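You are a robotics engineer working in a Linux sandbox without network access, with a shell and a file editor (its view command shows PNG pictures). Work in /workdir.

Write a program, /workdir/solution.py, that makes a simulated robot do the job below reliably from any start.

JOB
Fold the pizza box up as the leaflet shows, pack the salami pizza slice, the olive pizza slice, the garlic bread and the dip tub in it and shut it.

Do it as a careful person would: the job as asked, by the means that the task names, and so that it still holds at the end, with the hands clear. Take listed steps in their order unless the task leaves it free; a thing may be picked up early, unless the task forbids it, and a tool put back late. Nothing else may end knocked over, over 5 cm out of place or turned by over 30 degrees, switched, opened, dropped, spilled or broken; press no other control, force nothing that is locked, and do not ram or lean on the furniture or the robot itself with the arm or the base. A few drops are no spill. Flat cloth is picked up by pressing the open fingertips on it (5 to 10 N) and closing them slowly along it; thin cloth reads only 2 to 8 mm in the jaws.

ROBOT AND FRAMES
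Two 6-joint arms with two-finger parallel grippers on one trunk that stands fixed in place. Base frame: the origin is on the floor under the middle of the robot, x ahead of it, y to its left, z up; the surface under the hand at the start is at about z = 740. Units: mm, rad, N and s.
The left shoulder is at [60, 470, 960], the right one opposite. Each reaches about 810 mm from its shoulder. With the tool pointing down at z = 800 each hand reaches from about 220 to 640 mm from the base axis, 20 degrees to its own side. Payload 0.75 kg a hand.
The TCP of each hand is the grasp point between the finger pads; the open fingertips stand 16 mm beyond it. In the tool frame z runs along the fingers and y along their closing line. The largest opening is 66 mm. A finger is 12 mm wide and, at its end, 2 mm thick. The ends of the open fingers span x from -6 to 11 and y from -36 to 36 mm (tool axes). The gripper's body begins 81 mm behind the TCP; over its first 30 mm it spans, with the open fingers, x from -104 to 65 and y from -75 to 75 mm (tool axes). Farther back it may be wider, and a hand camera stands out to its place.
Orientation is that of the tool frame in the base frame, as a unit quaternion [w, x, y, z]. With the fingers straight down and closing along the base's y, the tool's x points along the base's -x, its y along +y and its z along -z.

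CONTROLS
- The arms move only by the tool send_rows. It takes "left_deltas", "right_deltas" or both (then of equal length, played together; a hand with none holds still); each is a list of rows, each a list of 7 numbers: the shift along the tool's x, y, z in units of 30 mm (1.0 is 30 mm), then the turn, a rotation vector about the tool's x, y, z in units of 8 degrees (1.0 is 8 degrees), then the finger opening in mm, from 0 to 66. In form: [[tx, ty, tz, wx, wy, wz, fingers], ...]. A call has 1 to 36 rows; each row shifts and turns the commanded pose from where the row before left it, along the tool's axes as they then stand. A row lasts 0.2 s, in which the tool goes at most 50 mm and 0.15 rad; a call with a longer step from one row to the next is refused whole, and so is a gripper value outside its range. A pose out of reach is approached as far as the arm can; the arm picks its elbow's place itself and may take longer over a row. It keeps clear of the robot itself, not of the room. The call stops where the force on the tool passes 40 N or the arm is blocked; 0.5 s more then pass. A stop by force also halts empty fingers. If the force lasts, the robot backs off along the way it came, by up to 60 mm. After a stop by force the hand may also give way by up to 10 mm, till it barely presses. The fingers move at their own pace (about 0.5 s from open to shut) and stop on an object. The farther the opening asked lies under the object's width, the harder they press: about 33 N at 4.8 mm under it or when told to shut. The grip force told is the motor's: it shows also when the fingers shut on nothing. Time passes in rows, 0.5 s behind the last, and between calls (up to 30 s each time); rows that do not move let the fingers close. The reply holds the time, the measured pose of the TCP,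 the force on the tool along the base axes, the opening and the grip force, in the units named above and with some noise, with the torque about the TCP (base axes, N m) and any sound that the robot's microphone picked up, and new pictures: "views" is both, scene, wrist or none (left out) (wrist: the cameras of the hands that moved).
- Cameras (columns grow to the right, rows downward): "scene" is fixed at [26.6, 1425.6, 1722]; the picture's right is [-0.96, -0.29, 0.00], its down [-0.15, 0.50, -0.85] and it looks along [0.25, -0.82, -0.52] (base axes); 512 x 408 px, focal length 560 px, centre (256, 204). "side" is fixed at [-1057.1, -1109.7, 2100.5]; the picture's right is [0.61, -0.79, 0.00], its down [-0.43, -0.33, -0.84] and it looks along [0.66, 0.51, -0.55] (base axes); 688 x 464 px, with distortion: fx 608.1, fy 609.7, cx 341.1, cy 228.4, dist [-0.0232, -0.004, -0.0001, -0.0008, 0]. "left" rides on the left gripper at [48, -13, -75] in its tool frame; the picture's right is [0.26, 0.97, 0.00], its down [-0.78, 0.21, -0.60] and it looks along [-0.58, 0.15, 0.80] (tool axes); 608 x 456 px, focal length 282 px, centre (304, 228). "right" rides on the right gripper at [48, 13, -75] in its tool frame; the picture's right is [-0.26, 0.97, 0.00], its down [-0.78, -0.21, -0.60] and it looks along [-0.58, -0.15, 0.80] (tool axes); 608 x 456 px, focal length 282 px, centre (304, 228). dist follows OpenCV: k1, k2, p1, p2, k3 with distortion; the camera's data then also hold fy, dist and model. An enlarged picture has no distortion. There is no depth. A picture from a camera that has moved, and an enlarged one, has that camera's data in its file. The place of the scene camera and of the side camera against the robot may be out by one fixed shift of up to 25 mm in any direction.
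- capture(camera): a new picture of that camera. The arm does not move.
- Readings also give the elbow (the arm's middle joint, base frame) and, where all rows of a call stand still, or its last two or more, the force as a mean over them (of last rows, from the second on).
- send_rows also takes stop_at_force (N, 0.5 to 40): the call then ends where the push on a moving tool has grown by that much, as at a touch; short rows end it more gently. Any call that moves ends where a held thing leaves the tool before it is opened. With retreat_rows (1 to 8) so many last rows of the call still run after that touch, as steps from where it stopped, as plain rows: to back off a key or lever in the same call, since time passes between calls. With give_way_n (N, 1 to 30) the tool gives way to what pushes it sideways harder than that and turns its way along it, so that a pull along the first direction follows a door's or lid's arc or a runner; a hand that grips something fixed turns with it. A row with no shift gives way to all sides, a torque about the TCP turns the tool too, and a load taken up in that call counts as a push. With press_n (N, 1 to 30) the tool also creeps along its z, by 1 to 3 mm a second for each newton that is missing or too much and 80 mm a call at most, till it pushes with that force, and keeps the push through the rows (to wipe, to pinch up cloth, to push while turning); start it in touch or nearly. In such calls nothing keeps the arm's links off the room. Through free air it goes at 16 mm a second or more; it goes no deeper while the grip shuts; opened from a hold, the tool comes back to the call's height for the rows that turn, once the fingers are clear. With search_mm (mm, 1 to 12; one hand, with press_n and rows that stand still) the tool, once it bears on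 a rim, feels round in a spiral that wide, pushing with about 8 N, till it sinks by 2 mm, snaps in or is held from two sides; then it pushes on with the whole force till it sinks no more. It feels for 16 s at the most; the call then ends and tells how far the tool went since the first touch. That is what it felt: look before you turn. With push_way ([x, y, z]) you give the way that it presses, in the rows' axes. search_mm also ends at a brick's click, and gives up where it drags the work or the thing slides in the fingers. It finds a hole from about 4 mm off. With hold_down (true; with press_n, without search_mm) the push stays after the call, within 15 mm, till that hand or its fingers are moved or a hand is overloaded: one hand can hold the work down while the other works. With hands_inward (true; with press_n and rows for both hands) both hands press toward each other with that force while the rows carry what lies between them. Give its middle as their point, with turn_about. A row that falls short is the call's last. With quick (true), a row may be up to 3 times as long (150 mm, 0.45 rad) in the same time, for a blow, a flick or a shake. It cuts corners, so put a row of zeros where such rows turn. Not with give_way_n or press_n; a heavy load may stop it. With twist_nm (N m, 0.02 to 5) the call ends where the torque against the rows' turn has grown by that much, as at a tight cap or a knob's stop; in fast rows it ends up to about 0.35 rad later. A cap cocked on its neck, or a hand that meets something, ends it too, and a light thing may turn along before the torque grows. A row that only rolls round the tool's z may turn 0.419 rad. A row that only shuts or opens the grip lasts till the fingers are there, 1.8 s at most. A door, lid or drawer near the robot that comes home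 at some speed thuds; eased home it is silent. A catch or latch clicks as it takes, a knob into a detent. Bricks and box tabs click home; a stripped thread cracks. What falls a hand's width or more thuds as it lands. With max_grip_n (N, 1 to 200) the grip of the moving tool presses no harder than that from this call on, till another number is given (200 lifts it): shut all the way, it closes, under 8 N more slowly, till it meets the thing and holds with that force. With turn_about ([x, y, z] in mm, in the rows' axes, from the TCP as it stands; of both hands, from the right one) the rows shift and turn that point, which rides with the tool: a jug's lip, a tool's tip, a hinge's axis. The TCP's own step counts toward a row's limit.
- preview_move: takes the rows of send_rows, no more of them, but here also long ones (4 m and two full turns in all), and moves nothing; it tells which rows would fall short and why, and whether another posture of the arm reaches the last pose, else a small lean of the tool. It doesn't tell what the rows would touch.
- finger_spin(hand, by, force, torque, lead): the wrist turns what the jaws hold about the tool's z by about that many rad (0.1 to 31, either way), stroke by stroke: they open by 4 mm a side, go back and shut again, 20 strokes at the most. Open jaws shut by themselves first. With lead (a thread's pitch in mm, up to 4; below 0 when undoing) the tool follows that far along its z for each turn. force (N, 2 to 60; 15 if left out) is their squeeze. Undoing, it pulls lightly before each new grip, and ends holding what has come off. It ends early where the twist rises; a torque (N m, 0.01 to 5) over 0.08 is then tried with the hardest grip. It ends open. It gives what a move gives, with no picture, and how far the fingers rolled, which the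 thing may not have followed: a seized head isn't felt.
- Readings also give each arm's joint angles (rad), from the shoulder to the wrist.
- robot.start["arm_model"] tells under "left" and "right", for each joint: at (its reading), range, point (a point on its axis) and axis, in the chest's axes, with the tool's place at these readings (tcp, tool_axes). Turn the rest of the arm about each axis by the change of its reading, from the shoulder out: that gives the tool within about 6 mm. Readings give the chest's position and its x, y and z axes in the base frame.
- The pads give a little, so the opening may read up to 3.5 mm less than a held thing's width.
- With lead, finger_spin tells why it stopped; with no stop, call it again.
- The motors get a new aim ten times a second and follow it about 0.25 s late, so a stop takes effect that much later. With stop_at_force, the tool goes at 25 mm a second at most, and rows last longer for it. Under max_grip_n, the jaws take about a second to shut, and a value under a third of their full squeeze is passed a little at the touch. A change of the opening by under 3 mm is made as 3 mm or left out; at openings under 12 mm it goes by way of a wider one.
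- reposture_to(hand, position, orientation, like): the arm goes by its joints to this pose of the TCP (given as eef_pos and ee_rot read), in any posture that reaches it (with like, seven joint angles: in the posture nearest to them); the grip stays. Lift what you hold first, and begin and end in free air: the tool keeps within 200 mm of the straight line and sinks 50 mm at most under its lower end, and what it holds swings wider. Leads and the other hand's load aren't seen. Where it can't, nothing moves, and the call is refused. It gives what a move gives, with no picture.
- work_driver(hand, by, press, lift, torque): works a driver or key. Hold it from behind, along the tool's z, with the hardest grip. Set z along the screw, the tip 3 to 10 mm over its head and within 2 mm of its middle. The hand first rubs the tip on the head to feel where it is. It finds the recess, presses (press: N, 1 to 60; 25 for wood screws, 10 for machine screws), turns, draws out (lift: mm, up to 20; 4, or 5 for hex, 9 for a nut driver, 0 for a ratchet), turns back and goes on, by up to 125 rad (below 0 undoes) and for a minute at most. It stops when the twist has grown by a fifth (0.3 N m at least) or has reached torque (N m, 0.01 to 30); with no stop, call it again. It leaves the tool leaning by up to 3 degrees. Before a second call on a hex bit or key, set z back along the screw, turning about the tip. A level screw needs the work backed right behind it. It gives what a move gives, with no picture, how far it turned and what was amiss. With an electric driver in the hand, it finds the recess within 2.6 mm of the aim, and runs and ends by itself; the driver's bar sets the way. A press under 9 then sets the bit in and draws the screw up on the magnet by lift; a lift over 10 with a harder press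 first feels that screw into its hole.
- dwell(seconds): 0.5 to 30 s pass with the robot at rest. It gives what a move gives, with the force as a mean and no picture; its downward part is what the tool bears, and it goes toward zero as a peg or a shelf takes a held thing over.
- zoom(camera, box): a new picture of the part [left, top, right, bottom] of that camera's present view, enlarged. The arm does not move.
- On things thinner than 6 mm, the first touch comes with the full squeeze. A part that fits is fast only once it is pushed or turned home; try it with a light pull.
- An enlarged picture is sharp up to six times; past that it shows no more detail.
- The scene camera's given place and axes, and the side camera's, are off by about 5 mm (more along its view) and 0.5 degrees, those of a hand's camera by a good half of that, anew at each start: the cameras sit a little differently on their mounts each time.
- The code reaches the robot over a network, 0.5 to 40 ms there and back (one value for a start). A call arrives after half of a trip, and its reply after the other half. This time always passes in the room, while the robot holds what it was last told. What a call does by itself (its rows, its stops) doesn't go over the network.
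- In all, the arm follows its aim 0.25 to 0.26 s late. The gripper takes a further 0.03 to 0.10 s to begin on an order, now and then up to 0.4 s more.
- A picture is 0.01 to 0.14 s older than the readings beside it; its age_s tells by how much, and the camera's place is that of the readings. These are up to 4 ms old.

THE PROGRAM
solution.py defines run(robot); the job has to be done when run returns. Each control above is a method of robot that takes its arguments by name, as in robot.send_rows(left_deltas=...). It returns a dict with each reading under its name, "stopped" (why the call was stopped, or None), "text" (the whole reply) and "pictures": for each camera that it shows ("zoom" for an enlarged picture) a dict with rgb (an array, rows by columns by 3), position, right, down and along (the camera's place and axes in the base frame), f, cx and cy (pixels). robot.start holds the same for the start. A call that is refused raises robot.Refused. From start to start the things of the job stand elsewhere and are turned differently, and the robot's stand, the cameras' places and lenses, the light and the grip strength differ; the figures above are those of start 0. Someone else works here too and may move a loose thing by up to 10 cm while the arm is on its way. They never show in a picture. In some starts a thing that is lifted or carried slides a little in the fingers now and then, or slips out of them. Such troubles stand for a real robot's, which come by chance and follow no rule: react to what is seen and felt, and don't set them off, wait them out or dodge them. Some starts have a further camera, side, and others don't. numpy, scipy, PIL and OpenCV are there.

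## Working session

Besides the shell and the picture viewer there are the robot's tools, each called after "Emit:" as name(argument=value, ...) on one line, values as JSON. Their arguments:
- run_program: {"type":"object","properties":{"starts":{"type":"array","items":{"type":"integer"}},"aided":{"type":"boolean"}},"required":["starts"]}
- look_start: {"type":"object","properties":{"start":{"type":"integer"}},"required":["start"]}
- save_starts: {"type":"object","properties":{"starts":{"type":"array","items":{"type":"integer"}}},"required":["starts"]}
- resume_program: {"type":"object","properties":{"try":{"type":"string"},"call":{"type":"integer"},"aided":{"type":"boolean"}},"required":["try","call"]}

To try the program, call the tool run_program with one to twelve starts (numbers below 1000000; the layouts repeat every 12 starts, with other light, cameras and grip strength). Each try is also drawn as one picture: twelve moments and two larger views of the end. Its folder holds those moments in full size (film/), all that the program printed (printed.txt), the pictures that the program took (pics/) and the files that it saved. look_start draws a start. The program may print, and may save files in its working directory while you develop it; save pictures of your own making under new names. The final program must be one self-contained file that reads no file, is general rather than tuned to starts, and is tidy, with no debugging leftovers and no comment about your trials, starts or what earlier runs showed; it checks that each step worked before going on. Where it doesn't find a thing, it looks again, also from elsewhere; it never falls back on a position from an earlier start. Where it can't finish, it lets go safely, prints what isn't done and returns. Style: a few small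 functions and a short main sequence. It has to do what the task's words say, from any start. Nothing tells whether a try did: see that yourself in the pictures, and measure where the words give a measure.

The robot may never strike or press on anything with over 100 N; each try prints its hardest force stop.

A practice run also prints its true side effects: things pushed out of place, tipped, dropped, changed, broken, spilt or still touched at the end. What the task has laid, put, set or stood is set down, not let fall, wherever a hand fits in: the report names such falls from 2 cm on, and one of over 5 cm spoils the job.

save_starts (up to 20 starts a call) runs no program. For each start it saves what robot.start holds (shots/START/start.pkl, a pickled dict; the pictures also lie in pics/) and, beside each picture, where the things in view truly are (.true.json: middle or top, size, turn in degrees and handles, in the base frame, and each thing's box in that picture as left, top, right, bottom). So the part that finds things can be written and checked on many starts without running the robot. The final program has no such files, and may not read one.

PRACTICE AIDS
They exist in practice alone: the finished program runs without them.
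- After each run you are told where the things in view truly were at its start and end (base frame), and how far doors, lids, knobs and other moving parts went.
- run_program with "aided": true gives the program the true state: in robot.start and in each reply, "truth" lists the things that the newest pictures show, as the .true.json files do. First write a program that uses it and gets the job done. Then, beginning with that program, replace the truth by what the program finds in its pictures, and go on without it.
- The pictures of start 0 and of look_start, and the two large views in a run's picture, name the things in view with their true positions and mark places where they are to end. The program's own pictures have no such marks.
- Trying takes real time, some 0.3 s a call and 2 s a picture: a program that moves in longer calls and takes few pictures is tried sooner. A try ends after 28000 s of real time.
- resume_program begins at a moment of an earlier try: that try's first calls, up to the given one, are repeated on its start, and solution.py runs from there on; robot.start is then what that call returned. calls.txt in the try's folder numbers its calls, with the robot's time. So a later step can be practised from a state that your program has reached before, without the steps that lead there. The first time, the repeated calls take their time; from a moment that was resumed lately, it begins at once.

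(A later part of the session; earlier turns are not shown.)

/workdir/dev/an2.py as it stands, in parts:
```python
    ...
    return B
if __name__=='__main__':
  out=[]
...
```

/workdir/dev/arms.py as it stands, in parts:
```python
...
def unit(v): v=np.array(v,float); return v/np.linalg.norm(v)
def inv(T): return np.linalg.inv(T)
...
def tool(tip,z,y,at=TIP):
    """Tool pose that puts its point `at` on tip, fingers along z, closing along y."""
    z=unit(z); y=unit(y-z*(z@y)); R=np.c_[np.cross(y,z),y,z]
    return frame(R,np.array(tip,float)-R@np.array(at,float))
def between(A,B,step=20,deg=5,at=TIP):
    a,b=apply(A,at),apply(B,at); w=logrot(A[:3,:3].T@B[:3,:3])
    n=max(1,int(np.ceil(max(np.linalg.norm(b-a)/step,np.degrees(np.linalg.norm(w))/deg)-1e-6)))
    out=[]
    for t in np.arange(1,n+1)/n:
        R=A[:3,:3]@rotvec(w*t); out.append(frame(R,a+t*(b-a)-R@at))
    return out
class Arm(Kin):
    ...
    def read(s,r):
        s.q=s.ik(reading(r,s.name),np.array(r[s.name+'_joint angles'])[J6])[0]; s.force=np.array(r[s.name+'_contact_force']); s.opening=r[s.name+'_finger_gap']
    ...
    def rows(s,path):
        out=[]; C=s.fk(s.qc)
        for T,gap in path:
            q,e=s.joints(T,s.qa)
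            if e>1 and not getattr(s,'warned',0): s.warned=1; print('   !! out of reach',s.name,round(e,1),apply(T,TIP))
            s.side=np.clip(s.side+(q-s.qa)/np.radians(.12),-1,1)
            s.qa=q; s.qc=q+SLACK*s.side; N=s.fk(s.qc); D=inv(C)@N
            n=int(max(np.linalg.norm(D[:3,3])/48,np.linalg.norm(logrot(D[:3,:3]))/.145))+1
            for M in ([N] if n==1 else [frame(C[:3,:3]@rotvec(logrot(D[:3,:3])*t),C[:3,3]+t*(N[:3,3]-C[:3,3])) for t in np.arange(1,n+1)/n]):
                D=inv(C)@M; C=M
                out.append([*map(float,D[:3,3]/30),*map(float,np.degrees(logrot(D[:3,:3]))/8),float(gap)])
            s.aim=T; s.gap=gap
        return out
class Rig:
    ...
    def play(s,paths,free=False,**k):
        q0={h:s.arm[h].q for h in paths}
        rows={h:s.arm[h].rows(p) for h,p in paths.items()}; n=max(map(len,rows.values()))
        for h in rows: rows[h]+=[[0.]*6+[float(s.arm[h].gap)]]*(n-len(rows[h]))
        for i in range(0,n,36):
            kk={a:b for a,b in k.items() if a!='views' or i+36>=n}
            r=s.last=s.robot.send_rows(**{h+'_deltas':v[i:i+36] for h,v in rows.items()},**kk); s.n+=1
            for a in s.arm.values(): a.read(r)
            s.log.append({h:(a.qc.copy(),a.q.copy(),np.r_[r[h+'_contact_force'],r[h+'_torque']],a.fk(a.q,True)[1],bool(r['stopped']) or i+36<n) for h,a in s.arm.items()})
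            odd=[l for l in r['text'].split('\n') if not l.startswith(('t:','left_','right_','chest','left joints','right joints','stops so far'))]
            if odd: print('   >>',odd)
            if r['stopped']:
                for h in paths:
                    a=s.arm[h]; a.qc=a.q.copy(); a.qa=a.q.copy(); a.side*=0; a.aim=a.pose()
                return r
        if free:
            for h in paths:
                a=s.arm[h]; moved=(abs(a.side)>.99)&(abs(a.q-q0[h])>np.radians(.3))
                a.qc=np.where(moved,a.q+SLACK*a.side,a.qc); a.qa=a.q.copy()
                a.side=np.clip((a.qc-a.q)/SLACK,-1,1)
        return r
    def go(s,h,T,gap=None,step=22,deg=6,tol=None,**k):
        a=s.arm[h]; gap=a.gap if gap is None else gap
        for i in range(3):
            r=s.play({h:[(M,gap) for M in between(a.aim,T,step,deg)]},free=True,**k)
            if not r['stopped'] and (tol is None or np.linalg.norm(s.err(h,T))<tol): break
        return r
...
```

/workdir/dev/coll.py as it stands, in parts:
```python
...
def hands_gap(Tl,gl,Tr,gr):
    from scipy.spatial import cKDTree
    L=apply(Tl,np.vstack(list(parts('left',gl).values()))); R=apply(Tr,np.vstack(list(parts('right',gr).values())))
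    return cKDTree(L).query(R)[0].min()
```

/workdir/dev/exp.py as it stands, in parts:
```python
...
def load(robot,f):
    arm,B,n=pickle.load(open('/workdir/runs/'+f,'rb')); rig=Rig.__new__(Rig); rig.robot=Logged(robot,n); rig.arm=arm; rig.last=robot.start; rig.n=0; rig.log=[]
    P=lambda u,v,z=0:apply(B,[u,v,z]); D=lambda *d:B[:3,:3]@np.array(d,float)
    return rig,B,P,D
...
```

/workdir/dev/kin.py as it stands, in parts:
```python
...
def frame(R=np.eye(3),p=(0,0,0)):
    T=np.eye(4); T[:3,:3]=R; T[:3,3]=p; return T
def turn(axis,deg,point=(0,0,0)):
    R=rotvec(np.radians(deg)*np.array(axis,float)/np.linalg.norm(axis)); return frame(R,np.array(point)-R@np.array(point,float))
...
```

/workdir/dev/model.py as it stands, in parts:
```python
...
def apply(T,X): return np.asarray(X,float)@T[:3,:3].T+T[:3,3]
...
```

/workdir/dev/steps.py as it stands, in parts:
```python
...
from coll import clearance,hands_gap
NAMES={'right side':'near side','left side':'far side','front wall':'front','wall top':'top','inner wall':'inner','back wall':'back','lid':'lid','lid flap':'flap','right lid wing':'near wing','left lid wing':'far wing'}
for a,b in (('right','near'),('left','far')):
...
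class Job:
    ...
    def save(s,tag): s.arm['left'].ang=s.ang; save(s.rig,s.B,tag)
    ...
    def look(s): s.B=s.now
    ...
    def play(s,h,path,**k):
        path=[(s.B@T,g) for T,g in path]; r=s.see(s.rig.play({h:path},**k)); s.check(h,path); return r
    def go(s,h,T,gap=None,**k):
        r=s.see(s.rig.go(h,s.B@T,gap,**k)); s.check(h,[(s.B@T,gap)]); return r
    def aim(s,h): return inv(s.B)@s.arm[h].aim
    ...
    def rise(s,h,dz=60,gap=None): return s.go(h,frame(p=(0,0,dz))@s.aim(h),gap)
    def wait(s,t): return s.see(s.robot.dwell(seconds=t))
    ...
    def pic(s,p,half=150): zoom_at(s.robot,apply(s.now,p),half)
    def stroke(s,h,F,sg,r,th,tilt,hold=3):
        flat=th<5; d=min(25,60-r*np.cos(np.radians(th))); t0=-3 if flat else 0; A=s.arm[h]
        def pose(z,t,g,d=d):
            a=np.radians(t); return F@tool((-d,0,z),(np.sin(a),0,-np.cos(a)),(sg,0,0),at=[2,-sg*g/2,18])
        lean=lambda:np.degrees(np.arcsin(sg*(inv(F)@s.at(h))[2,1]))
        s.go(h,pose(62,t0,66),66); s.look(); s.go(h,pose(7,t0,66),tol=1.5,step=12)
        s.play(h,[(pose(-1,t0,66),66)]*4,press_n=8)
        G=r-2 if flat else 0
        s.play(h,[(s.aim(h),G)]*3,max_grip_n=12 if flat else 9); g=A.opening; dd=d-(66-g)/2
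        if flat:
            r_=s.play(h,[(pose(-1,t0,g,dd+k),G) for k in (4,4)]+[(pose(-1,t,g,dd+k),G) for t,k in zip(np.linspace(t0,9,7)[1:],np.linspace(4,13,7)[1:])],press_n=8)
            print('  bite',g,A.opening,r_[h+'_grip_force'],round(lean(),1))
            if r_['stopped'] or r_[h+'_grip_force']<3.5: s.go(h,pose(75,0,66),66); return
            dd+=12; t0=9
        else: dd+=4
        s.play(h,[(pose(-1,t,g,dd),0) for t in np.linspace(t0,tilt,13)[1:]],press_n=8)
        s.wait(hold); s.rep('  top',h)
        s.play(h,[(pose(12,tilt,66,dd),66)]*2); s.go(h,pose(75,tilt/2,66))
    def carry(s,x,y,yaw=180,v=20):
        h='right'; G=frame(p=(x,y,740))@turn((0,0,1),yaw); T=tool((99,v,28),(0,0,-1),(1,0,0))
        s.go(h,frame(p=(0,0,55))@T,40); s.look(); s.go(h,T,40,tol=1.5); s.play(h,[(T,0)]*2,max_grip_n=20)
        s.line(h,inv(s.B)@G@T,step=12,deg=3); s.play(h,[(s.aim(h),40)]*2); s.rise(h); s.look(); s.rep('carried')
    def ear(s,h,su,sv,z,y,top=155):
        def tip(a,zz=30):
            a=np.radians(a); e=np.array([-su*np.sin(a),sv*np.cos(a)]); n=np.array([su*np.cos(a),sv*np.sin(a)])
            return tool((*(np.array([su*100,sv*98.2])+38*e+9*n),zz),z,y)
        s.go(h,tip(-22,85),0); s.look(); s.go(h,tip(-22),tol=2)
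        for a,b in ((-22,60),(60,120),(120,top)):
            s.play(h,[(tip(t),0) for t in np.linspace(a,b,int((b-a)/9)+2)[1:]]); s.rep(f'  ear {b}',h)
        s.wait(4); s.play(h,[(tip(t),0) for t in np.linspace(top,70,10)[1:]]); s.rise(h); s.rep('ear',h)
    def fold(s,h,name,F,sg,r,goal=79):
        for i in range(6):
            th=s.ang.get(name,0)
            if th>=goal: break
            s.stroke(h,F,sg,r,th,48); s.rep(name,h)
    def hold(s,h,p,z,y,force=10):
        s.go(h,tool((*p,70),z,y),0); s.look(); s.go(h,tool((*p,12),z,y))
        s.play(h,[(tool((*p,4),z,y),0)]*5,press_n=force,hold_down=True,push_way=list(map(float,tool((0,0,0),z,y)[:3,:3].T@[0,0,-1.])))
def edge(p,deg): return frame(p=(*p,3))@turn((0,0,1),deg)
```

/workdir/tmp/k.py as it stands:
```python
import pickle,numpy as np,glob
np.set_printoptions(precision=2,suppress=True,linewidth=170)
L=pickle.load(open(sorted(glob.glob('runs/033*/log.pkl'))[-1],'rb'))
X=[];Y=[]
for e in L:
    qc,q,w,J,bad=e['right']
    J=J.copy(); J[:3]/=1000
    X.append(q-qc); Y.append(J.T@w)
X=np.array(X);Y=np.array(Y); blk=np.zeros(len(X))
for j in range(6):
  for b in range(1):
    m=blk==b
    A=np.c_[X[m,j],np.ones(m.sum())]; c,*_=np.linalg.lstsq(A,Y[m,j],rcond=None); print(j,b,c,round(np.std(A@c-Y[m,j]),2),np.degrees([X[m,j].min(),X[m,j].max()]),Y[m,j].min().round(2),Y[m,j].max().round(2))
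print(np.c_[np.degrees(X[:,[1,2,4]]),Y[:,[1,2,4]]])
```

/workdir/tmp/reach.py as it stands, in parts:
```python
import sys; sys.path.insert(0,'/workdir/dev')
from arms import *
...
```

Emit:
resume_program(try="030_start11", call=250, aided=true)

```text
start 11: the program ran to its end; ended at 869 s after 8 calls; force stops 1, the hardest at 46 N; side effects: pizza box is still touched; picture: runs/033_start11/film.png
truly, at the start (base frame, mm): pizza box middle [463.0, -104.0, 741.0], turned 176.0 degrees; salami pizza slice middle [687.0, 292.0, 762.0], turned -165.0 degrees; pizza box inside top [463.0, -106.0, 743.0], turned 176.0 degrees; olive pizza slice middle [599.0, 254.0, 762.0], turned 10.0 degrees; garlic bread middle [508.0, 243.0, 761.0], turned 108.0 degrees; dip tub middle [431.0, 227.0, 763.0], turned 102.0 degrees; pizza board middle [569.0, 257.0, 746.0], turned 102.0 degrees; pizza box right side middle [342.0, -97.0, 741.0], turned to 0.0 degrees (shut 90.0, open 0.0); pizza box right front ear middle [350.0, 30.0, 741.0], turned to -0.0 degrees (shut 90.0, open 0.0); pizza box right back ear middle [335.0, -222.0, 741.0], turned to 0.0 degrees (shut 90.0, open 0.0); pizza box front wall middle [470.0, 21.0, 741.0], turned to -0.0 degrees (shut 90.0, open 0.0); pizza box wall top middle [472.0, 49.0, 741.0], turned to 0.0 degrees (shut 90.0, open 0.0); pizza box inner wall middle [474.0, 75.0, 741.0], turned to 0.0 degrees (shut 90.0, open 0.0); pizza box back wall middle [455.0, -230.0, 741.0], turned to -0.0 degrees (shut 90.0, open 0.0); pizza box right lid wing middle [336.0, -346.0, 741.0], turned to 0.0 degrees (shut 90.0, open 0.0); pizza box left side middle [583.0, -112.0, 741.0], turned to 0.0 degrees (shut 90.0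, open 0.0)
truly, at the end (base frame, mm): pizza box middle [359.0, -237.0, 741.0], turned -176.0 degrees; salami pizza slice middle [687.0, 292.0, 762.0], turned -165.0 degrees; pizza box inside top [359.0, -239.0, 743.0], turned -176.0 degrees; olive pizza slice middle [599.0, 254.0, 762.0], turned 10.0 degrees; garlic bread middle [508.0, 243.0, 761.0], turned 108.0 degrees; dip tub middle [431.0, 227.0, 763.0], turned 102.0 degrees; pizza box right side middle [260.0, -244.0, 765.0], turned to 82.0 degrees (shut 90.0, open 0.0); pizza box left side middle [479.0, -229.0, 746.0], turned to 9.9 degrees (shut 90.0, open 0.0); pizza box front wall middle [351.0, -112.0, 742.0], turned to 0.2 degrees (shut 90.0, open 0.0); pizza box back wall middle [368.0, -363.0, 742.0], turned to 0.0 degrees (shut 90.0, open 0.0); pizza box wall top middle [349.0, -85.0, 742.0], turned to -0.1 degrees (shut 90.0, open 0.0); pizza box right back ear middle [268.0, -369.0, 765.0], turned to -0.9 degrees (shut 90.0, open 0.0); pizza box right front ear middle [251.0, -117.0, 765.0], turned to -0.9 degrees (shut 90.0, open 0.0); pizza box left back ear middle [488.0, -354.0, 746.0], turned to 0.3 degrees (shut 90.0, open 0.0); pizza box left front ear middle [471.0, -102.0, 746.0], turned to 0.2 degrees (shut 90.0, open 0.0); pizza box inner wall middle [347.0, -58.0, 742.0], turned to -0.1 degrees (shut 90.0, open 0.0)
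truly, parts that move: pizza box right side turns from 90 (shut) to 0 (open) degrees: 0 at the start, 0 to 82 on the way, 82 at the end; pizza box right front ear turns from 90 (shut) to 0 (open) degrees: -0 at the start, -0.9 to -0 on the way, -0.9 at the end; pizza box right back ear turns from 90 (shut) to 0 (open) degrees: 0 at the start, -0.9 to 0 on the way, -0.9 at the end; pizza box front wall turns from 90 (shut) to 0 (open) degrees: -0 at the start, -0 to 0.2 on the way, 0.2 at the end; pizza box wall top turns from 90 (shut) to 0 (open) degrees: 0 at the start, -0.1 to 0 on the way, -0.1 at the end; pizza box inner wall turns from 90 (shut) to 0 (open) degrees: 0 at the start, -0.1 to 0 on the way, -0.1 at the end; pizza box back wall turns from 90 (shut) to 0 (open) degrees: -0 at the start, -0 to 0.1 on the way, 0 at the end; pizza box right lid wing turns from 90 (shut) to 0 (open) degrees: 0 at the start, 0 to 0 on the way, 0 at the end
t: 863.2
left_eef_pos: [322.5, 241.4, 929.2]
left_ee_rot: [0.023, -0.006, 0.999, -0.023]
left_contact_force: [0.7, 0.3, 0.1]
left_torque: [-0.02, -0.02, 0.01]
left_finger_gap: 66.1
left_grip_force: 0.0
left_joint angles: [0.714, 0.017, 0.0, 2.002, 0.005, 1.056, 0.723]
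left_elbow: [109.0, 427.1, 1259
(0, 0, 40) [ 0.6 -0.  38.5] [3.1 2.1 4.8] [0.01, 0.31, -0.15, 0.1, 0.18, 0.03] [ 357. -239.]
(0, 0, 10) [-0.3 -0.3 10.6] [2.7 1.2 6.1] [0.01, 0.07, -0.3, 0.0, 0.46, 0.0] [ 357. -239.]
(0, 0, 0) [-0.1 -0.2  4.3] [ 0.6  0.6 17.7] [0.01, -0.58, -0.13, -0.01, 0.82, -0.04] [ 357. -239.]
(0, 0, -4) [-0.6 -0.4  4.2] [-4.2 -3.4 26.5] [0.06, -1.19, -0.13, -0.17, 1.3, 0.22] [ 358. -238.]
(0, 0, -8) [-1.  -0.6  3.7] [-5.7 -5.3 37.1] [0.1, -1.79, 0.02, -0.33, 1.51, 0.38] [ 358. -238.]
   >> ['stopped in row 1 (right hand): the force on the tool passed its limit at 46 N (the readings are from after the stop); the commanded pose is now the measured one']
(0, 0, -12) [-2.5 -1.3  4.6] [2.  1.  0.1] [0.0, 0.0, 0.0, 0.0, 0.0, 0.0] [ 359. -237.]
```

```bash
cd /workdir; sed -i 's/032/033/; s/blk=np.arange(len(X))\/\/10/blk=np.zeros(len(X))/; s/range(3):/range(1):/' tmp/k.py; echo 'print(np.c_[np.degrees(X[:,[1,2,4]]),Y[:,[1,2,4]]])' >> tmp/k.py; python3 tmp/k.py
```

```text
0 0 [-42.38  -0.14] 0.11 [0.01 0.1 ] -0.32 0.02
1 0 [49.   -4.48] 3.81 [-2.5   0.31] -11.75 -0.55
2 0 [16.48 -2.16] 0.65 [-0.3   0.02] -3.12 -1.05
3 0 [15.2 -0. ] 0.04 [-0.33  0.1 ] -0.13 0.02
4 0 [39.9  -0.23] 0.99 [0.18 1.95] -0.51 2.23
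5 0 [-2.26  0.04] 0.02 [-0.04  0.42] -0.01 0.07
[[  0.31  -0.15   0.18  -2.17  -2.28  -0.47]
 [  0.07  -0.3    0.46  -2.6   -2.12  -0.3 ]
 [ -0.58  -0.13   0.82  -6.36  -3.12   0.32]
 [ -1.19  -0.13   1.3   -8.33  -1.9    1.67]
 [ -1.79   0.02   1.51 -11.75  -2.69   2.23]
 [ -2.5   -0.04   1.95  -0.55  -1.05  -0.51]]
```

```bash
cd /workdir; python3 - <<'E'
s=open('dev/arms.py').read()
s=s.replace("s.side=np.clip(s.side+(q-s.qa)/np.radians(.12),-1,1)","s.side=np.clip(s.side+(q-s.qa)/np.radians(getattr(s,'ramp',.12)),-1,1)")
s=s.replace("        q0={h:s.arm[h].q for h in paths}\n","        q0={h:s.arm[h].q for h in paths}; ramp=k.pop('ramp',.12)\n        for h in paths: s.arm[h].ramp=ramp\n")
open('dev/arms.py','w').write(s)
E
cat > solution.py <<'E'
import sys,time; sys.path.insert(0,'/workdir/dev')
from steps import *
def run(robot):
    s=J=Job(robot,'030_start11/a.pkl'); J.look(); F=edge((-96.5,0),180); h='right'; A=s.arm[h]; sg=-1; d=12
    def pose(z,t,g,d=d):
        a=np.radians(t); return F@tool((-d,0,z),(np.sin(a),0,-np.cos(a)),(sg,0,0),at=[2,-sg*g/2,18])
    def rep(x):
        g=A.opening; T=inv(s.now@F)@A.pose()
        print(x,'in',apply(T,[2,-sg*g/2,18])[[0,2]],'out',apply(T,[2,sg*g/2,18])[[0,2]],g,s.rig.last['right_grip_force'],A.force.round(),J.ang['far side'],s.now[0,3].round())
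    down=lambda k:list(map(float,s.aim(h)[:3,:3].T@F[:3,:3]@unit([-k,0,-1])))
    for P,S,way in ((12,9,0.2),):
        s.go(h,pose(62,0,66),66); s.look(); s.go(h,pose(7,0,66),tol=1.5,step=12)
        s.play(h,[(pose(-1,0,66),66)]*4,press_n=P); rep('press')
        s.play(h,[(s.aim(h),40)]*3,max_grip_n=S); rep('shut'); g=A.opening; dd=d-(66-g)/2
        for a in range(0,48,8):
            s.play(h,[(pose(-1,t,g,dd+min(t,8)),20) for t in np.linspace(a,a+8,7)[1:]],press_n=P,ramp=1e9,**({} if way is None else dict(push_way=down(way)))); rep(a+8)
            if A.opening<25: break
        s.go(h,pose(70,20,66),66); print(J.ang['far side'])
E
```

```text
(no output)
```

Emit:
resume_program(try="030_start11", call=250, aided=true)

```text
start 11: the program ran to its end; ended at 886 s after 13 calls; force stops 0; side effects: none; picture: runs/034_start11/film.png
truly, at the start (base frame, mm): pizza box middle [463.0, -104.0, 741.0], turned 176.0 degrees; salami pizza slice middle [687.0, 292.0, 762.0], turned -165.0 degrees; pizza box inside top [463.0, -106.0, 743.0], turned 176.0 degrees; olive pizza slice middle [599.0, 254.0, 762.0], turned 10.0 degrees; garlic bread middle [508.0, 243.0, 761.0], turned 108.0 degrees; dip tub middle [431.0, 227.0, 763.0], turned 102.0 degrees; pizza board middle [569.0, 257.0, 746.0], turned 102.0 degrees; pizza box right side middle [342.0, -97.0, 741.0], turned to 0.0 degrees (shut 90.0, open 0.0); pizza box right front ear middle [350.0, 30.0, 741.0], turned to -0.0 degrees (shut 90.0, open 0.0); pizza box right back ear middle [335.0, -222.0, 741.0], turned to 0.0 degrees (shut 90.0, open 0.0); pizza box front wall middle [470.0, 21.0, 741.0], turned to -0.0 degrees (shut 90.0, open 0.0); pizza box wall top middle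 [472.0, 49.0, 741.0], turned to 0.0 degrees (shut 90.0, open 0.0); pizza box inner wall middle [474.0, 75.0, 741.0], turned to 0.0 degrees (shut 90.0, open 0.0); pizza box back wall middle [455.0, -230.0, 741.0], turned to -0.0 degrees (shut 90.0, open 0.0); pizza box right lid wing middle [336.0, -346.0, 741.0], turned to 0.0 degrees (shut 90.0, open 0.0); pizza box left side middle [583.0, -112.0, 741.0], turned to 0.0 degrees (shut 90.0, open 0.0)
truly, at the end (base frame, mm): pizza box middle [345.0, -245.0, 741.0], turned -174.0 degrees; salami pizza slice middle [687.0, 292.0, 762.0], turned -165.0 degrees; pizza box inside top [345.0, -247.0, 743.0], turned -174.0 degrees; olive pizza slice middle [599.0, 254.0, 762.0], turned 10.0 degrees; garlic bread middle [508.0, 243.0, 761.0], turned 108.0 degrees; dip tub middle [431.0, 227.0, 763.0], turned 102.0 degrees; pizza box left side middle [462.0, -233.0, 752.0], turned to 26.3 degrees (shut 90.0, open 0.0); pizza box left back ear middle [474.0, -358.0, 752.0], turned to 0.3 degrees (shut 90.0, open 0.0); pizza box left front ear middle [449.0, -107.0, 752.0], turned to 0.2 degrees (shut 90.0, open 0.0); pizza box front wall middle [332.0, -120.0, 742.0], turned to 0.3 degrees (shut 90.0, open 0.0); pizza box back wall middle [357.0, -370.0, 742.0], turned to 0.0 degrees (shut 90.0, open 0.0); pizza box wall top middle [329.0, -93.0, 742.0], turned to -0.1 degrees (shut 90.0, open 0.0); pizza box right side middle [245.0, -255.0, 765.0], turned to 81.9 degrees (shut 90.0, open 0.0); pizza box inner wall middle [327.0, -66.0, 742.0], turned to -0.1 degrees (shut 90.0, open 0.0); pizza box right back ear middle [257.0, -380.0, 765.0], turned to -0.9 degrees (shut 90.0, open 0.0); pizza box right front ear middle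 [232.0, -128.0, 765.0], turned to -0.8 degrees (shut 90.0, open 0.0)
truly, parts that move: pizza box right side turns from 90 (shut) to 0 (open) degrees: 0 at the start, 0 to 82 on the way, 81.9 at the end; pizza box right front ear turns from 90 (shut) to 0 (open) degrees: -0 at the start, -0.9 to -0 on the way, -0.8 at the end; pizza box right back ear turns from 90 (shut) to 0 (open) degrees: 0 at the start, -0.9 to 0 on the way, -0.9 at the end; pizza box front wall turns from 90 (shut) to 0 (open) degrees: -0 at the start, -0 to 0.4 on the way, 0.3 at the end; pizza box wall top turns from 90 (shut) to 0 (open) degrees: 0 at the start, -0.1 to 0 on the way, -0.1 at the end; pizza box inner wall turns from 90 (shut) to 0 (open) degrees: 0 at the start, -0.1 to 0 on the way, -0.1 at the end; pizza box back wall turns from 90 (shut) to 0 (open) degrees: -0 at the start, -0 to 0.1 on the way, 0 at the end; pizza box right lid wing turns from 90 (shut) to 0 (open) degrees: 0 at the start, 0 to 0 on the way, 0 at the end
press in [-11.   -0.5] out [55.1  0.1] 66.1 0.8 [-12.  -8.  24.] 9.9 358.0
shut in [-11.   -0.8] out [46.6 -0.1] 57.6 7.6 [-10.  -5.  23.] 10.0 363.0
8 in [-10.7  -0.4] out [45.2  8.8] 56.7 8.0 [14.  8. 12.] 20.9 363.0
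16 in [-10.1  -0.3] out [43.1 16.4] 55.8 7.3 [10.  5. 16.] 30.6 363.0
24 in [-8.9  0.2] out [40.1 24. ] 54.5 7.0 [ 5.  1. 15.] 40.8 363.0
32 in [0.4 1.7] out [39.1 28.4] 47.0 6.5 [11.  6. 12.] 45.3 361.0
40 in [4.4 2.5] out [37.1 32.9] 44.6 8.2 [ 4. -2. 24.] 50.3 358.0
48 in [4.1 3. ] out [32.  37.6] 44.5 7.3 [ 8.  2. 22.] 58.4 357.0
26.3
```

```bash
cd /workdir
python3 - <<'E'
s=open('dev/steps.py').read()
a=s.index("    def stroke("); b=s.index("    def carry(")
s=s[:a]+'''    def stroke(s,h,name,F,sg,r,th,tilt,hold=3,P=12,S=10):
        flat=th<5; d=min(25,60-r*np.cos(np.radians(th))); t0=-3 if flat else 0; A=s.arm[h]
        def pose(z,t,g,d=d):
            a=np.radians(t); return F@tool((-d,0,z),(np.sin(a),0,-np.cos(a)),(sg,0,0),at=[2,-sg*g/2,18])
        down=lambda k:list(map(float,s.aim(h)[:3,:3].T@F[:3,:3]@unit([-k,0,-1])))
        s.go(h,pose(62,t0,66),66); s.look(); s.go(h,pose(7,t0,66),tol=1.5,step=12)
        s.play(h,[(pose(-1,t0,66),66)]*4,press_n=P-2)
        G=r-4 if th<20 else 0
        s.play(h,[(s.aim(h),G)]*3,max_grip_n=S); g=A.opening; dd=d-(66-g)/2; log=[f'{g:.0f}']; t=t0
        for a in (8,20,34,tilt):
            path=[(pose(-1,t0,g,dd+4),G)]*2 if a==8 else []
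            path+=[(pose(-1,u,g,dd+min(12,4+u-t0)),G) for u in np.linspace(t,a,9)[1:]]; t=a
            r_=s.play(h,path,press_n=P,ramp=1e9,push_way=down(.2)); log.append(f"{s.ang[name]:.0f}/{A.opening:.0f}/{r_[h+'_grip_force']:.0f}")
            if a==20: G=min(G,r-12)
            if r_['stopped'] or r_[h+'_grip_force']<3: break
        else: s.wait(hold)
        print('  ',*log)
        s.play(h,[(pose(12,t,66,dd+6),66)]*2); s.go(h,pose(75,t/2,66))
'''+s[b:]
s=s.replace("s.stroke(h,F,sg,r,th,48)","s.stroke(h,name,F,sg,r,th,48)").replace("for i in range(6):\n            th=","for i in range(8):\n            th=")
open('dev/steps.py','w').write(s)
E
cat > solution.py <<'E'
import sys,time; sys.path.insert(0,'/workdir/dev')
from steps import *
def run(robot):
    s=J=Job(robot,'025_start11/a.pkl'); J.look()
    s.fold('right','far side',edge((-96.5,0),180),-1,48.3); s.save('a')
    s.fold('right','far wing',edge((-91.7,255),180),-1,40.7,70)
    s.fold('right','near wing',edge((91.7,255),0),1,40.7,70)
E
```

```text
(no output)
```

Emit:
resume_program(try="025_start11", call=201, aided=true)

```text
start 11: the program ran to its end; ended at 1165 s after 232 calls; force stops 4, the hardest at 50 N; side effects: pizza box right back ear is still touched; picture: runs/035_start11/film.png
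truly, at the start (base frame, mm): pizza box middle [463.0, -104.0, 741.0], turned 176.0 degrees; salami pizza slice middle [687.0, 292.0, 762.0], turned -165.0 degrees; pizza box inside top [463.0, -106.0, 743.0], turned 176.0 degrees; olive pizza slice middle [599.0, 254.0, 762.0], turned 10.0 degrees; garlic bread middle [508.0, 243.0, 761.0], turned 108.0 degrees; dip tub middle [431.0, 227.0, 763.0], turned 102.0 degrees; pizza board middle [569.0, 257.0, 746.0], turned 102.0 degrees; pizza box right side middle [342.0, -97.0, 741.0], turned to 0.0 degrees (shut 90.0, open 0.0); pizza box right front ear middle [350.0, 30.0, 741.0], turned to -0.0 degrees (shut 90.0, open 0.0); pizza box right back ear middle [335.0, -222.0, 741.0], turned to 0.0 degrees (shut 90.0, open 0.0); pizza box front wall middle [470.0, 21.0, 741.0], turned to -0.0 degrees (shut 90.0, open 0.0); pizza box wall top middle [472.0, 49.0, 741.0], turned to 0.0 degrees (shut 90.0, open 0.0); pizza box inner wall middle [474.0, 75.0, 741.0], turned to 0.0 degrees (shut 90.0, open 0.0); pizza box back wall middle [455.0, -230.0, 741.0], turned to -0.0 degrees (shut 90.0, open 0.0); pizza box right lid wing middle [336.0, -346.0, 741.0], turned to 0.0 degrees (shut 90.0, open 0.0); pizza box left side middle [583.0, -112.0, 741.0], turned to 0.0 degrees (shut 90.0, open 0.0)
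truly, at the end (base frame, mm): pizza box middle [282.0, -113.0, 741.0], turned 176.0 degrees; salami pizza slice middle [687.0, 292.0, 762.0], turned -165.0 degrees; pizza box inside top [282.0, -115.0, 743.0], turned 176.0 degrees; olive pizza slice middle [599.0, 254.0, 762.0], turned 10.0 degrees; garlic bread middle [508.0, 243.0, 761.0], turned 108.0 degrees; dip tub middle [431.0, 227.0, 763.0], turned 102.0 degrees; pizza box right lid wing middle [154.0, -354.0, 742.0], turned to 0.2 degrees (shut 90.0, open 0.0); pizza box right back ear middle [177.0, -231.0, 766.0], turned to 3.2 degrees (shut 90.0, open 0.0); pizza box lid middle [264.0, -359.0, 741.0], turned to 0.0 degrees (shut 90.0, open 0.0); pizza box lid flap middle [256.0, -474.0, 742.0], turned to 0.7 degrees (shut 90.0, open 0.0); pizza box back wall middle [273.0, -238.0, 741.0], turned to -0.0 degrees (shut 90.0, open 0.0); pizza box inner wall middle [295.0, 67.0, 741.0], turned to 0.0 degrees (shut 90.0, open 0.0); pizza box wall top middle [293.0, 40.0, 741.0], turned to -0.0 degrees (shut 90.0, open 0.0); pizza box left lid wing middle [374.0, -370.0, 745.0], turned to 11.1 degrees (shut 90.0, open 0.0); pizza box left front ear middle [393.0, 7.0, 765.0], turned to -0.1 degrees (shut 90.0, open 0.0); pizza box front wall middle [291.0, 12.0, 741.0], turned to 0.0 degrees (shut 90.0, open 0.0)
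truly, parts that move: pizza box right side turns from 90 (shut) to 0 (open) degrees: 0 at the start, 0 to 87.7 on the way, 86.6 at the end; pizza box right front ear turns from 90 (shut) to 0 (open) degrees: -0 at the start, -0.9 to -0 on the way, -0.7 at the end; pizza box right back ear turns from 90 (shut) to 0 (open) degrees: 0 at the start, -1 to 4.4 on the way, 3.2 at the end; pizza box front wall turns from 90 (shut) to 0 (open) degrees: -0 at the start, -0 to 0.4 on the way, 0 at the end; pizza box wall top turns from 90 (shut) to 0 (open) degrees: 0 at the start, -0.1 to 0 on the way, -0 at the end; pizza box inner wall turns from 90 (shut) to 0 (open) degrees: 0 at the start, -0.1 to 0.1 on the way, 0 at the end; pizza box back wall turns from 90 (shut) to 0 (open) degrees: -0 at the start, -2.6 to 0.3 on the way, -0 at the end; pizza box right lid wing turns from 90 (shut) to 0 (open) degrees: 0 at the start, 0 to 0.6 on the way, 0.2 at the end
body; short by 25.0 mm and 0.035 rad)"]
   >> ["right hand out of reach, approached as far as the arm can: row 1 (row 1: the arm would meet the robot's body; short by 6.0 mm and 0.07 rad)"]
   >> ["right hand out of reach, approached as far as the arm can: row 1 (row 1: the arm would meet the robot's body; short by 2.0 mm and 0.017 rad)"]
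   37 0/37/0
near wing [114 260 174] g 66 F 10 ns=87 nbe=3 fs=77 fw=11 [ 282 -113] 176 
   >> ["right hand out of reach, approached as far as the arm can: row 3 (row 3: the arm would meet the robot's body; short by 29.0 mm and 0.052 rad)"]
   >> ["right hand out of reach, approached as far as the arm can: row 1 (row 1: the arm would meet the robot's body; short by 24.0 mm and 0.035 rad)"]
   >> ["right hand out of reach, approached as far as the arm can: row 1 (row 1: the arm would meet the robot's body; short by 8.0 mm and 0.07 rad)"]
   >> ["right hand out of reach, approached as far as the arm can: row 2 (row 2: the arm would meet the robot's body; short by 0.0 mm and 0.0 rad)"]
   37 0/37/0
near wing [113 261 176] g 66 F 10 ns=87 nbe=3 fs=77 fw=11 [ 282 -113] 176 
   >> ["right hand out of reach, approached as far as the arm can: row 3 (row 3: the arm would meet the robot's body; short by 29.0 mm and 0.035 rad)"]
   >> ["right hand out of reach, approached as far as the arm can: row 1 (row 1: the arm would meet the robot's body; short by 24.0 mm and 0.035 rad)"]
   >> ["right hand out of reach, approached as far as the arm can: row 1 (row 1: the arm would meet the robot's body; short by 8.0 mm and 0.07 rad)"]
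   >> ["right hand out of reach, approached as far as the arm can: row 2 (row 2: the arm would meet the robot's body; short by 0.0 mm and 0.0 rad)"]
   37 0/37/0
near wing [114 260 176] g 66 F 9 ns=87 nbe=3 fs=77 fw=11 [ 282 -113] 176 
   >> ["right hand out of reach, approached as far as the arm can: row 3 (row 3: the arm would meet the robot's body; short by 28.0 mm and 0.035 rad)"]
   >> ["right hand out of reach, approached as far as the arm can: row 1 (row 1: the arm would meet the robot's body; short by 25.0 mm and 0.035 rad)"]
   >> ["right hand out of reach, approached as far as the arm can: row 1 (row 1: the arm would meet the robot's body; short by 8.0 mm and 0.07 rad)"]
   >> ["right hand out of reach, approached as far as the arm can: row 2 (row 2: the arm would meet the robot's body; short by 0.0 mm and 0.0 rad)"]
   38 0/38/0
near wing [113 262 175] g 66 F 9 ns=87 nbe=3 fs=77 fw=11 [ 282 -113] 176
```

```bash
cd /workdir; grep -v 'out of reach' runs/035_start11/printed.txt | cut -c1-170 | head -50
```

```text
   56 15/55/9 29/54/8 12/35/0
far side [-121    3   73] g 66 F 9 ns=83 fs=12 [ 363 -240] 182 
   58 24/56/10 39/55/10 41/45/10 55/45/9
far side [-131   -1   73] g 66 F 9 ns=82 fs=28 [ 345 -247] 183 
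   56 42/49/9 51/39/4 66/38/10 81/37/9
far side [-120    3   68] g 66 F 10 ns=82 fs=44 [ 332 -249] 184 
   36 92/25/9 110/22/9 119/3/9 133/3/8
far side [-117    0   68] g 66 F 10 ns=82 back=-2 fs=76 [ 316 -253] 184 TILT22
   2 97/2/10 106/3/11 119/2/10 130/4/11
far side [-117   -1   75] g 66 F 10 ns=82 back=-2 fs=76 [ 327 -250] 184 TILT23
   2 98/2/11 106/2/11 119/2/11 132/3/12
far side [-118   -2   72] g 66 F 10 ns=81 back=-2 fs=78 [ 340 -249] 183 TILT23
   3 98/2/11 107/2/10 119/2/10 132/3/11
far side [-118   -4   71] g 66 F 9 ns=81 back=-3 fs=78 [ 353 -249] 181 TILT22
   13 98/2/10 107/2/11 119/2/11 131/3/11
far side [-118   -7   69] g 66 F 8 ns=81 fs=78 [ 362 -254] 181 
== saved a at call 287
   58 20/57/9 38/54/9 16/28/0
far wing [-87 208  52] g 66 F 8 ns=81 fs=78 fw=16 [ 350 -234] 180 
   57 31/56/8 49/53/9 31/37/8 31/37/10
far wing [-119  246   19] g 64 F 7 ns=81 fs=78 fw=23 [ 330 -189] 177 
   0 6/0/0
far wing [-138  280   19] g 65 F 14 ns=81 fs=78 fw=8 [ 296 -138] 176 
   38 9/35/0
far wing [-112  263   74] g 66 F 9 ns=81 fs=78 fw=11 [ 289 -134] 176 
   37 8/35/0
far wing [-116  269   74] g 66 F 10 ns=81 nbe=4 fs=78 fw=11 [ 281 -126] 176 
   >> ['stopped in row 4 (right hand): the force on the tool passed its limit at 50 N (the readings are from after the stop); the commanded pose is now the measured one']
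   36 9/34/0
   >> ['stopped in row 2 (right hand): the force on the tool passed its limit at 40 N (the readings are from after the stop); the commanded pose is now the measured one']
far wing [-109  265   80] g 66 F 10 ns=81 nbe=4 fs=77 fw=11 [ 282 -123] 175 
   >> ['stopped in row 4 (right hand): the force on the tool passed its limit at 40 N (the readings are from after the stop); the commanded pose is now the measured one']
   36 10/34/0
far wing [-102  268   70] g 66 F 9 ns=81 nbe=4 fs=77 fw=11 [ 281 -118] 176 
   >> ['stopped in row 4 (right hand): the force on the tool passed its limit at 40 N (the readings are from after the stop); the commanded pose is now the measured one']
   37 10/34/0
far wing [-103  267   68] g 66 F 10 ns=81 nbe=4 fs=77 fw=11 [ 281 -113] 176 
   37 0/37/0
near wing [ 51 261 140] g 66 F 10 ns=87 nbe=4 fs=77 fw=11 [ 281 -113] 176 
   37 0/37/0
near wing [ 90 260 175] g 66 F 10 ns=87 nbe=4 fs=77 fw=11 [ 281 -113] 176 
   37 0/37/0
near wing [110 261 175] g 66 F 9 ns=87 nbe=4 fs=77 fw=11 [ 281 -113] 176 
   37 0/37/0
near wing [116 261 177] g 66 F 11 ns=87 nbe=3 fs=77 fw=11 [ 282 -113] 176 
   37 0/37/0
near wing [114 260 174] g 66 F 10 ns=87 nbe=3 fs=77 fw=11 [ 282 -113] 176 
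   37 0/37/0
near wing [113 261 176] g 66 F 10 ns=87 nbe=3 fs=77 fw=11 [ 282 -113] 176 
   37 0/37/0
```

```bash
cd /workdir
cat > tmp/reach2.py <<'E'
import sys; sys.path.insert(0,'/workdir/dev')
from steps import *
st=pickle.load(open('/workdir/shots/11/start.pkl','rb')); K={h:Arm(st,h) for h in ('left','right')}
def seed(h,T):
    p=T[:3,3]-K[h].point[0]; w=np.arctan2(p[1],p[0]); best=None
    for q6 in (-2.5,-1,0,1,2.5):
        q,e=K[h].ik(T,[w,.3,1.4,0,1.4,q6])
        if best is None or e<best[1]: best=(q,e)
    return best
def check(h,path):
    q,e=seed(h,path[0]); Q=[q];E=[e]
    for T in path[1:]:
        q,e=K[h].ik(T,q); Q.append(q); E.append(e)
    Q=np.array(Q); W=np.array([np.linalg.norm(T[:3,3]-T[:3,2]*250-K[h].point[1]) for T in path])
    ok=np.array(E)<1; n=len(ok) if ok.all() else ok.argmin()
    if n<2: return 0,0,0,0
    return n,abs(Q[:n,4]).min(),abs(np.diff(Q[:n,3])).max(),abs(Q[:n,5]).max()
if __name__=='__main__':
  ts=np.arange(0,51,2.)
  for name,F,h in (('near',edge((96.5,0),0),'right'),('far',edge((-96.5,0),180),'right'),('nwing',edge((91.7,260),0),'right'),('fwing',edge((-91.7,260),180),'right'),('flap',edge((0,343),90),'right'),('inner',edge((0,-156),-90),'right'),('inner',edge((0,-156),-90),'left')):
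    for sg in (1,-1):
        out=[]
        for yc in (20,-40,-100,-160,-220,-280):
            B=frame(p=(385,yc,740))@turn((0,0,1),180)
            n,a,b,c=check(h,[B@F@tool((-15,0,0),(np.sin(np.radians(t)),0,-np.cos(np.radians(t))),(sg,0,0),at=[2,-sg*28,18]) for t in ts])
            out.append(f'{ts[n-1] if n else 0:3.0f} {a:.2f} {b:.2f} {c:.1f}')
        print(f'{name:6}{h[0]}{sg:3}',' | '.join(out))
E
python3 tmp/reach2.py
```

```text
near  r  1  32 1.09 0.04 0.6 |  50 0.92 0.04 0.8 |  50 0.78 0.04 0.9 |  50 0.67 0.04 1.1 |  50 0.57 0.05 1.2 |  50 0.48 0.05 1.3
near  r -1  32 1.07 0.04 2.7 |  50 0.91 0.04 2.7 |  50 0.77 0.04 2.6 |  50 0.66 0.04 2.5 |  50 0.56 0.05 2.4 |  50 0.48 0.05 2.3
far   r  1   0 0.00 0.00 0.0 |   0 0.00 0.00 0.0 |  32 0.64 0.08 3.0 |  30 0.52 0.09 3.0 |  30 0.40 0.12 3.0 |  28 0.31 0.16 2.9
far   r -1   0 0.00 0.00 0.0 |   0 0.00 0.00 0.0 |  50 0.62 0.08 0.9 |  50 0.51 0.10 0.9 |  50 0.40 0.13 1.0 |  50 0.30 0.18 1.2
nwing r  1  50 0.54 0.05 1.2 |  50 0.46 0.04 1.3 |  50 0.40 0.04 1.4 |  50 0.36 0.02 1.5 |  50 0.35 0.00 1.6 |  50 0.37 0.02 1.9
nwing r -1  50 0.54 0.05 2.4 |  50 0.46 0.04 2.2 |  50 0.40 0.03 2.0 |  50 0.36 0.02 1.8 |  50 0.35 0.01 1.6 |  50 0.37 0.03 1.5
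fwing r  1  30 0.36 0.14 3.1 |  28 0.27 0.18 2.9 |  28 0.17 0.28 2.9 |  28 0.08 0.49 2.8 |  40 0.03 1.99 1.5 |  50 0.11 0.51 1.5
fwing r -1  50 0.37 0.14 1.1 |  50 0.27 0.21 1.2 |  50 0.17 0.32 1.4 |  50 0.08 0.70 1.5 |  50 0.03 0.74 2.0 |  28 0.11 0.41 2.9
flap  r  1  50 0.60 0.05 2.7 |  50 0.57 0.06 2.9 |   0 0.00 0.00 0.0 |   0 0.00 0.00 0.0 |   6 0.56 0.07 3.1 |  10 0.56 0.07 3.0
flap  r -1  50 0.61 0.05 1.1 |  50 0.58 0.06 1.1 |  50 0.56 0.06 1.1 |  50 0.56 0.07 1.1 |  50 0.56 0.07 1.1 |  50 0.56 0.07 1.1
inner r  1   0 0.00 0.00 0.0 |   0 0.00 0.00 0.0 |   0 0.00 0.00 0.0 |  50 0.53 0.10 1.0 |  50 0.54 0.09 0.9 |  50 0.54 0.09 0.9
inner r -1   0 0.00 0.00 0.0 |   0 0.00 0.00 0.0 |   0 0.00 0.00 0.0 |  36 0.53 0.10 3.1 |  30 0.54 0.09 3.0 |  26 0.54 0.08 3.1
inner l  1  50 0.78 0.04 1.0 |  40 0.89 0.03 1.0 |  26 1.02 0.02 1.0 |  10 1.20 0.02 1.0 |   0 0.00 0.00 0.0 |   0 0.00 0.00 0.0
inner l -1  50 0.78 0.04 2.4 |  42 0.88 0.03 2.3 |  26 1.01 0.02 2.2 |  10 1.19 0.02 2.2 |   0 0.00 0.00 0.0 |   0 0.00 0.00 0.0
```

```bash
cd /workdir; python3 - <<'E'
s=open('dev/steps.py').read()
a=s.index("    def ear("); b=s.index("    def hold(")
s=s[:a]+'''    def bend(s,h,name,F,sg,th,top=139):
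        def pose(t,up=0):
            return F@frame(p=(0,0,up-1.5))@turn((0,1,0),90-t)@tool((0,0,8),(0,0,-1),(sg,0,0))
        x=frame(p=F[:3,0]*20*np.cos(np.radians(th)))
        s.go(h,x@pose(90,55),50); s.look(); s.go(h,x@pose(90),tol=2)
        s.play(h,[(M,0) for M in between(s.aim(h),pose(90),4)]+[(pose(90),0)]*2,max_grip_n=200); s.rep('  pinch',h)
        s.play(h,[(pose(t),0) for t in np.linspace(90,top,13)[1:]]); s.wait(4); s.rep('  top',h)
        s.play(h,[(pose(t),0) for t in np.linspace(top,85,11)[1:]]+[(pose(85),36)]*2); s.rise(h)
    def ear(s,h,su,sv,sy,top=152):
        def grip(a,z=24):
            a=np.radians(a); e=np.array([-su*np.sin(a),sv*np.cos(a),0]); n=np.array([su*np.cos(a),sv*np.sin(a),0])
            return tool(np.array([su*96.5,sv*98.2,z])+38*e,(0,0,-1),sy*n)
        o=frame(p=(3*su,0,0))
        s.go(h,o@grip(0,80),30,deg=8); s.look(); s.go(h,o@grip(0),30,tol=1.5); s.play(h,[(grip(0),0)]*3,max_grip_n=200); s.rep('  pinch',h)
        for a,b in ((0,90),(90,top)):
            s.play(h,[(grip(t),0) for t in np.linspace(a,b,int((b-a)/7)+2)[1:]]); s.rep(f'  ear {b}',h)
        s.wait(4); s.play(h,[(grip(t),0) for t in np.linspace(top,90,10)[1:]]+[(grip(90),24)]*2); s.rise(h); s.rep('ear',h)
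    def fold(s,h,name,F,sg,r,goal=80,top=139):
        for i in range(8):
            th=s.ang.get(name,0)
            if th>=goal: break
            if th<55: s.stroke(h,name,F,sg,r,th,48)
            else: s.bend(h,name,F,sg,th,top)
            s.rep(name,h)
'''+s[b:]
open('dev/steps.py','w').write(s)
E
cat > tmp/reach3.py <<'E'
from reach2 import *
ts=np.arange(0,153,8.)
for su in (1,-1):
  for sv in (1,-1):
    for sy in (1,-1):
        def grip(a,z=24):
            a=np.radians(a); e=np.array([-su*np.sin(a),sv*np.cos(a),0]); n=np.array([su*np.cos(a),sv*np.sin(a),0])
            return tool(np.array([su*96.5,sv*98.2,z])+38*e,(0,0,-1),sy*n)
        out=[]
        for xc,yc in ((385,-110),(360,-140),(360,-170),(360,-200)):
            B=frame(p=(xc,yc,740))@turn((0,0,1),180); P=[B@grip(t) for t in ts]
            n,a,b,c=check('right',P)
            L=B@tool((-su*50,-185,3),(0,.6,-1),(1,0,0)); g=min(hands_gap(L,0,T,0) for T in P[::3])
            out.append(f'{ts[n-1] if n else 0:3.0f} {c:.1f} gap{g:.0f} L{check("left",[L,L])[0]}')
        print(su,sv,sy,' | '.join(out))
E
cd tmp; python3 reach3.py
```

```text
1 1 1 128 3.0 gap210 L2 | 128 3.0 gap210 L2 | 128 3.0 gap210 L2 | 120 3.0 gap210 L2
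1 1 -1 152 2.3 gap160 L2 | 152 2.3 gap160 L2 | 152 2.2 gap160 L2 | 152 2.1 gap160 L2
1 -1 1 152 2.1 gap6 L2 | 152 2.1 gap6 L2 | 152 2.1 gap6 L2 | 152 2.1 gap6 L2
1 -1 -1  16 3.0 gap34 L2 |  16 3.0 gap34 L2 |  16 3.0 gap34 L2 |  16 2.9 gap34 L2
-1 1 1  48 2.9 gap149 L2 |  48 2.9 gap149 L2 |  56 3.0 gap149 L2 |  56 2.9 gap149 L2
-1 1 -1 152 1.7 gap194 L2 | 152 1.7 gap194 L2 | 152 1.6 gap194 L2 | 152 1.6 gap194 L2
-1 -1 1   0 0.0 gap32 L2 |   0 0.0 gap32 L2 | 152 2.4 gap32 L2 | 152 2.4 gap32 L2
-1 -1 -1   0 0.0 gap2 L2 |   0 0.0 gap2 L2 | 128 3.0 gap2 L2 | 128 3.1 gap2 L2
```

```bash
cd /workdir; cat > solution.py <<'E'
import sys,time; sys.path.insert(0,'/workdir/dev')
from steps import *
def run(robot):
    s=J=Job(robot,'035_start11/a.pkl'); J.look()
    s.carry(355,-180)
    s.fold('right','far side',edge((-96.5,0),180),-1,48.3)
    s.hold('left',(-65,-190),(0,.9,-1),(1,0,0),12); s.rep('hold','left')
    for sv in (1,-1): s.ear('right',1,sv,-sv)
    s.rise('left'); s.hold('left',(30,-190),(0,.9,-1),(1,0,0),12); s.rep('hold','left')
    for sv in (1,-1): s.ear('right',-1,sv,-sv)
    s.rise('left'); s.save('a'); s.go('right',tool((60,200,150),(0,0,-1),(1,0,0))); s.pic((0,0,0),220)
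E
```

```text
(no output)
```

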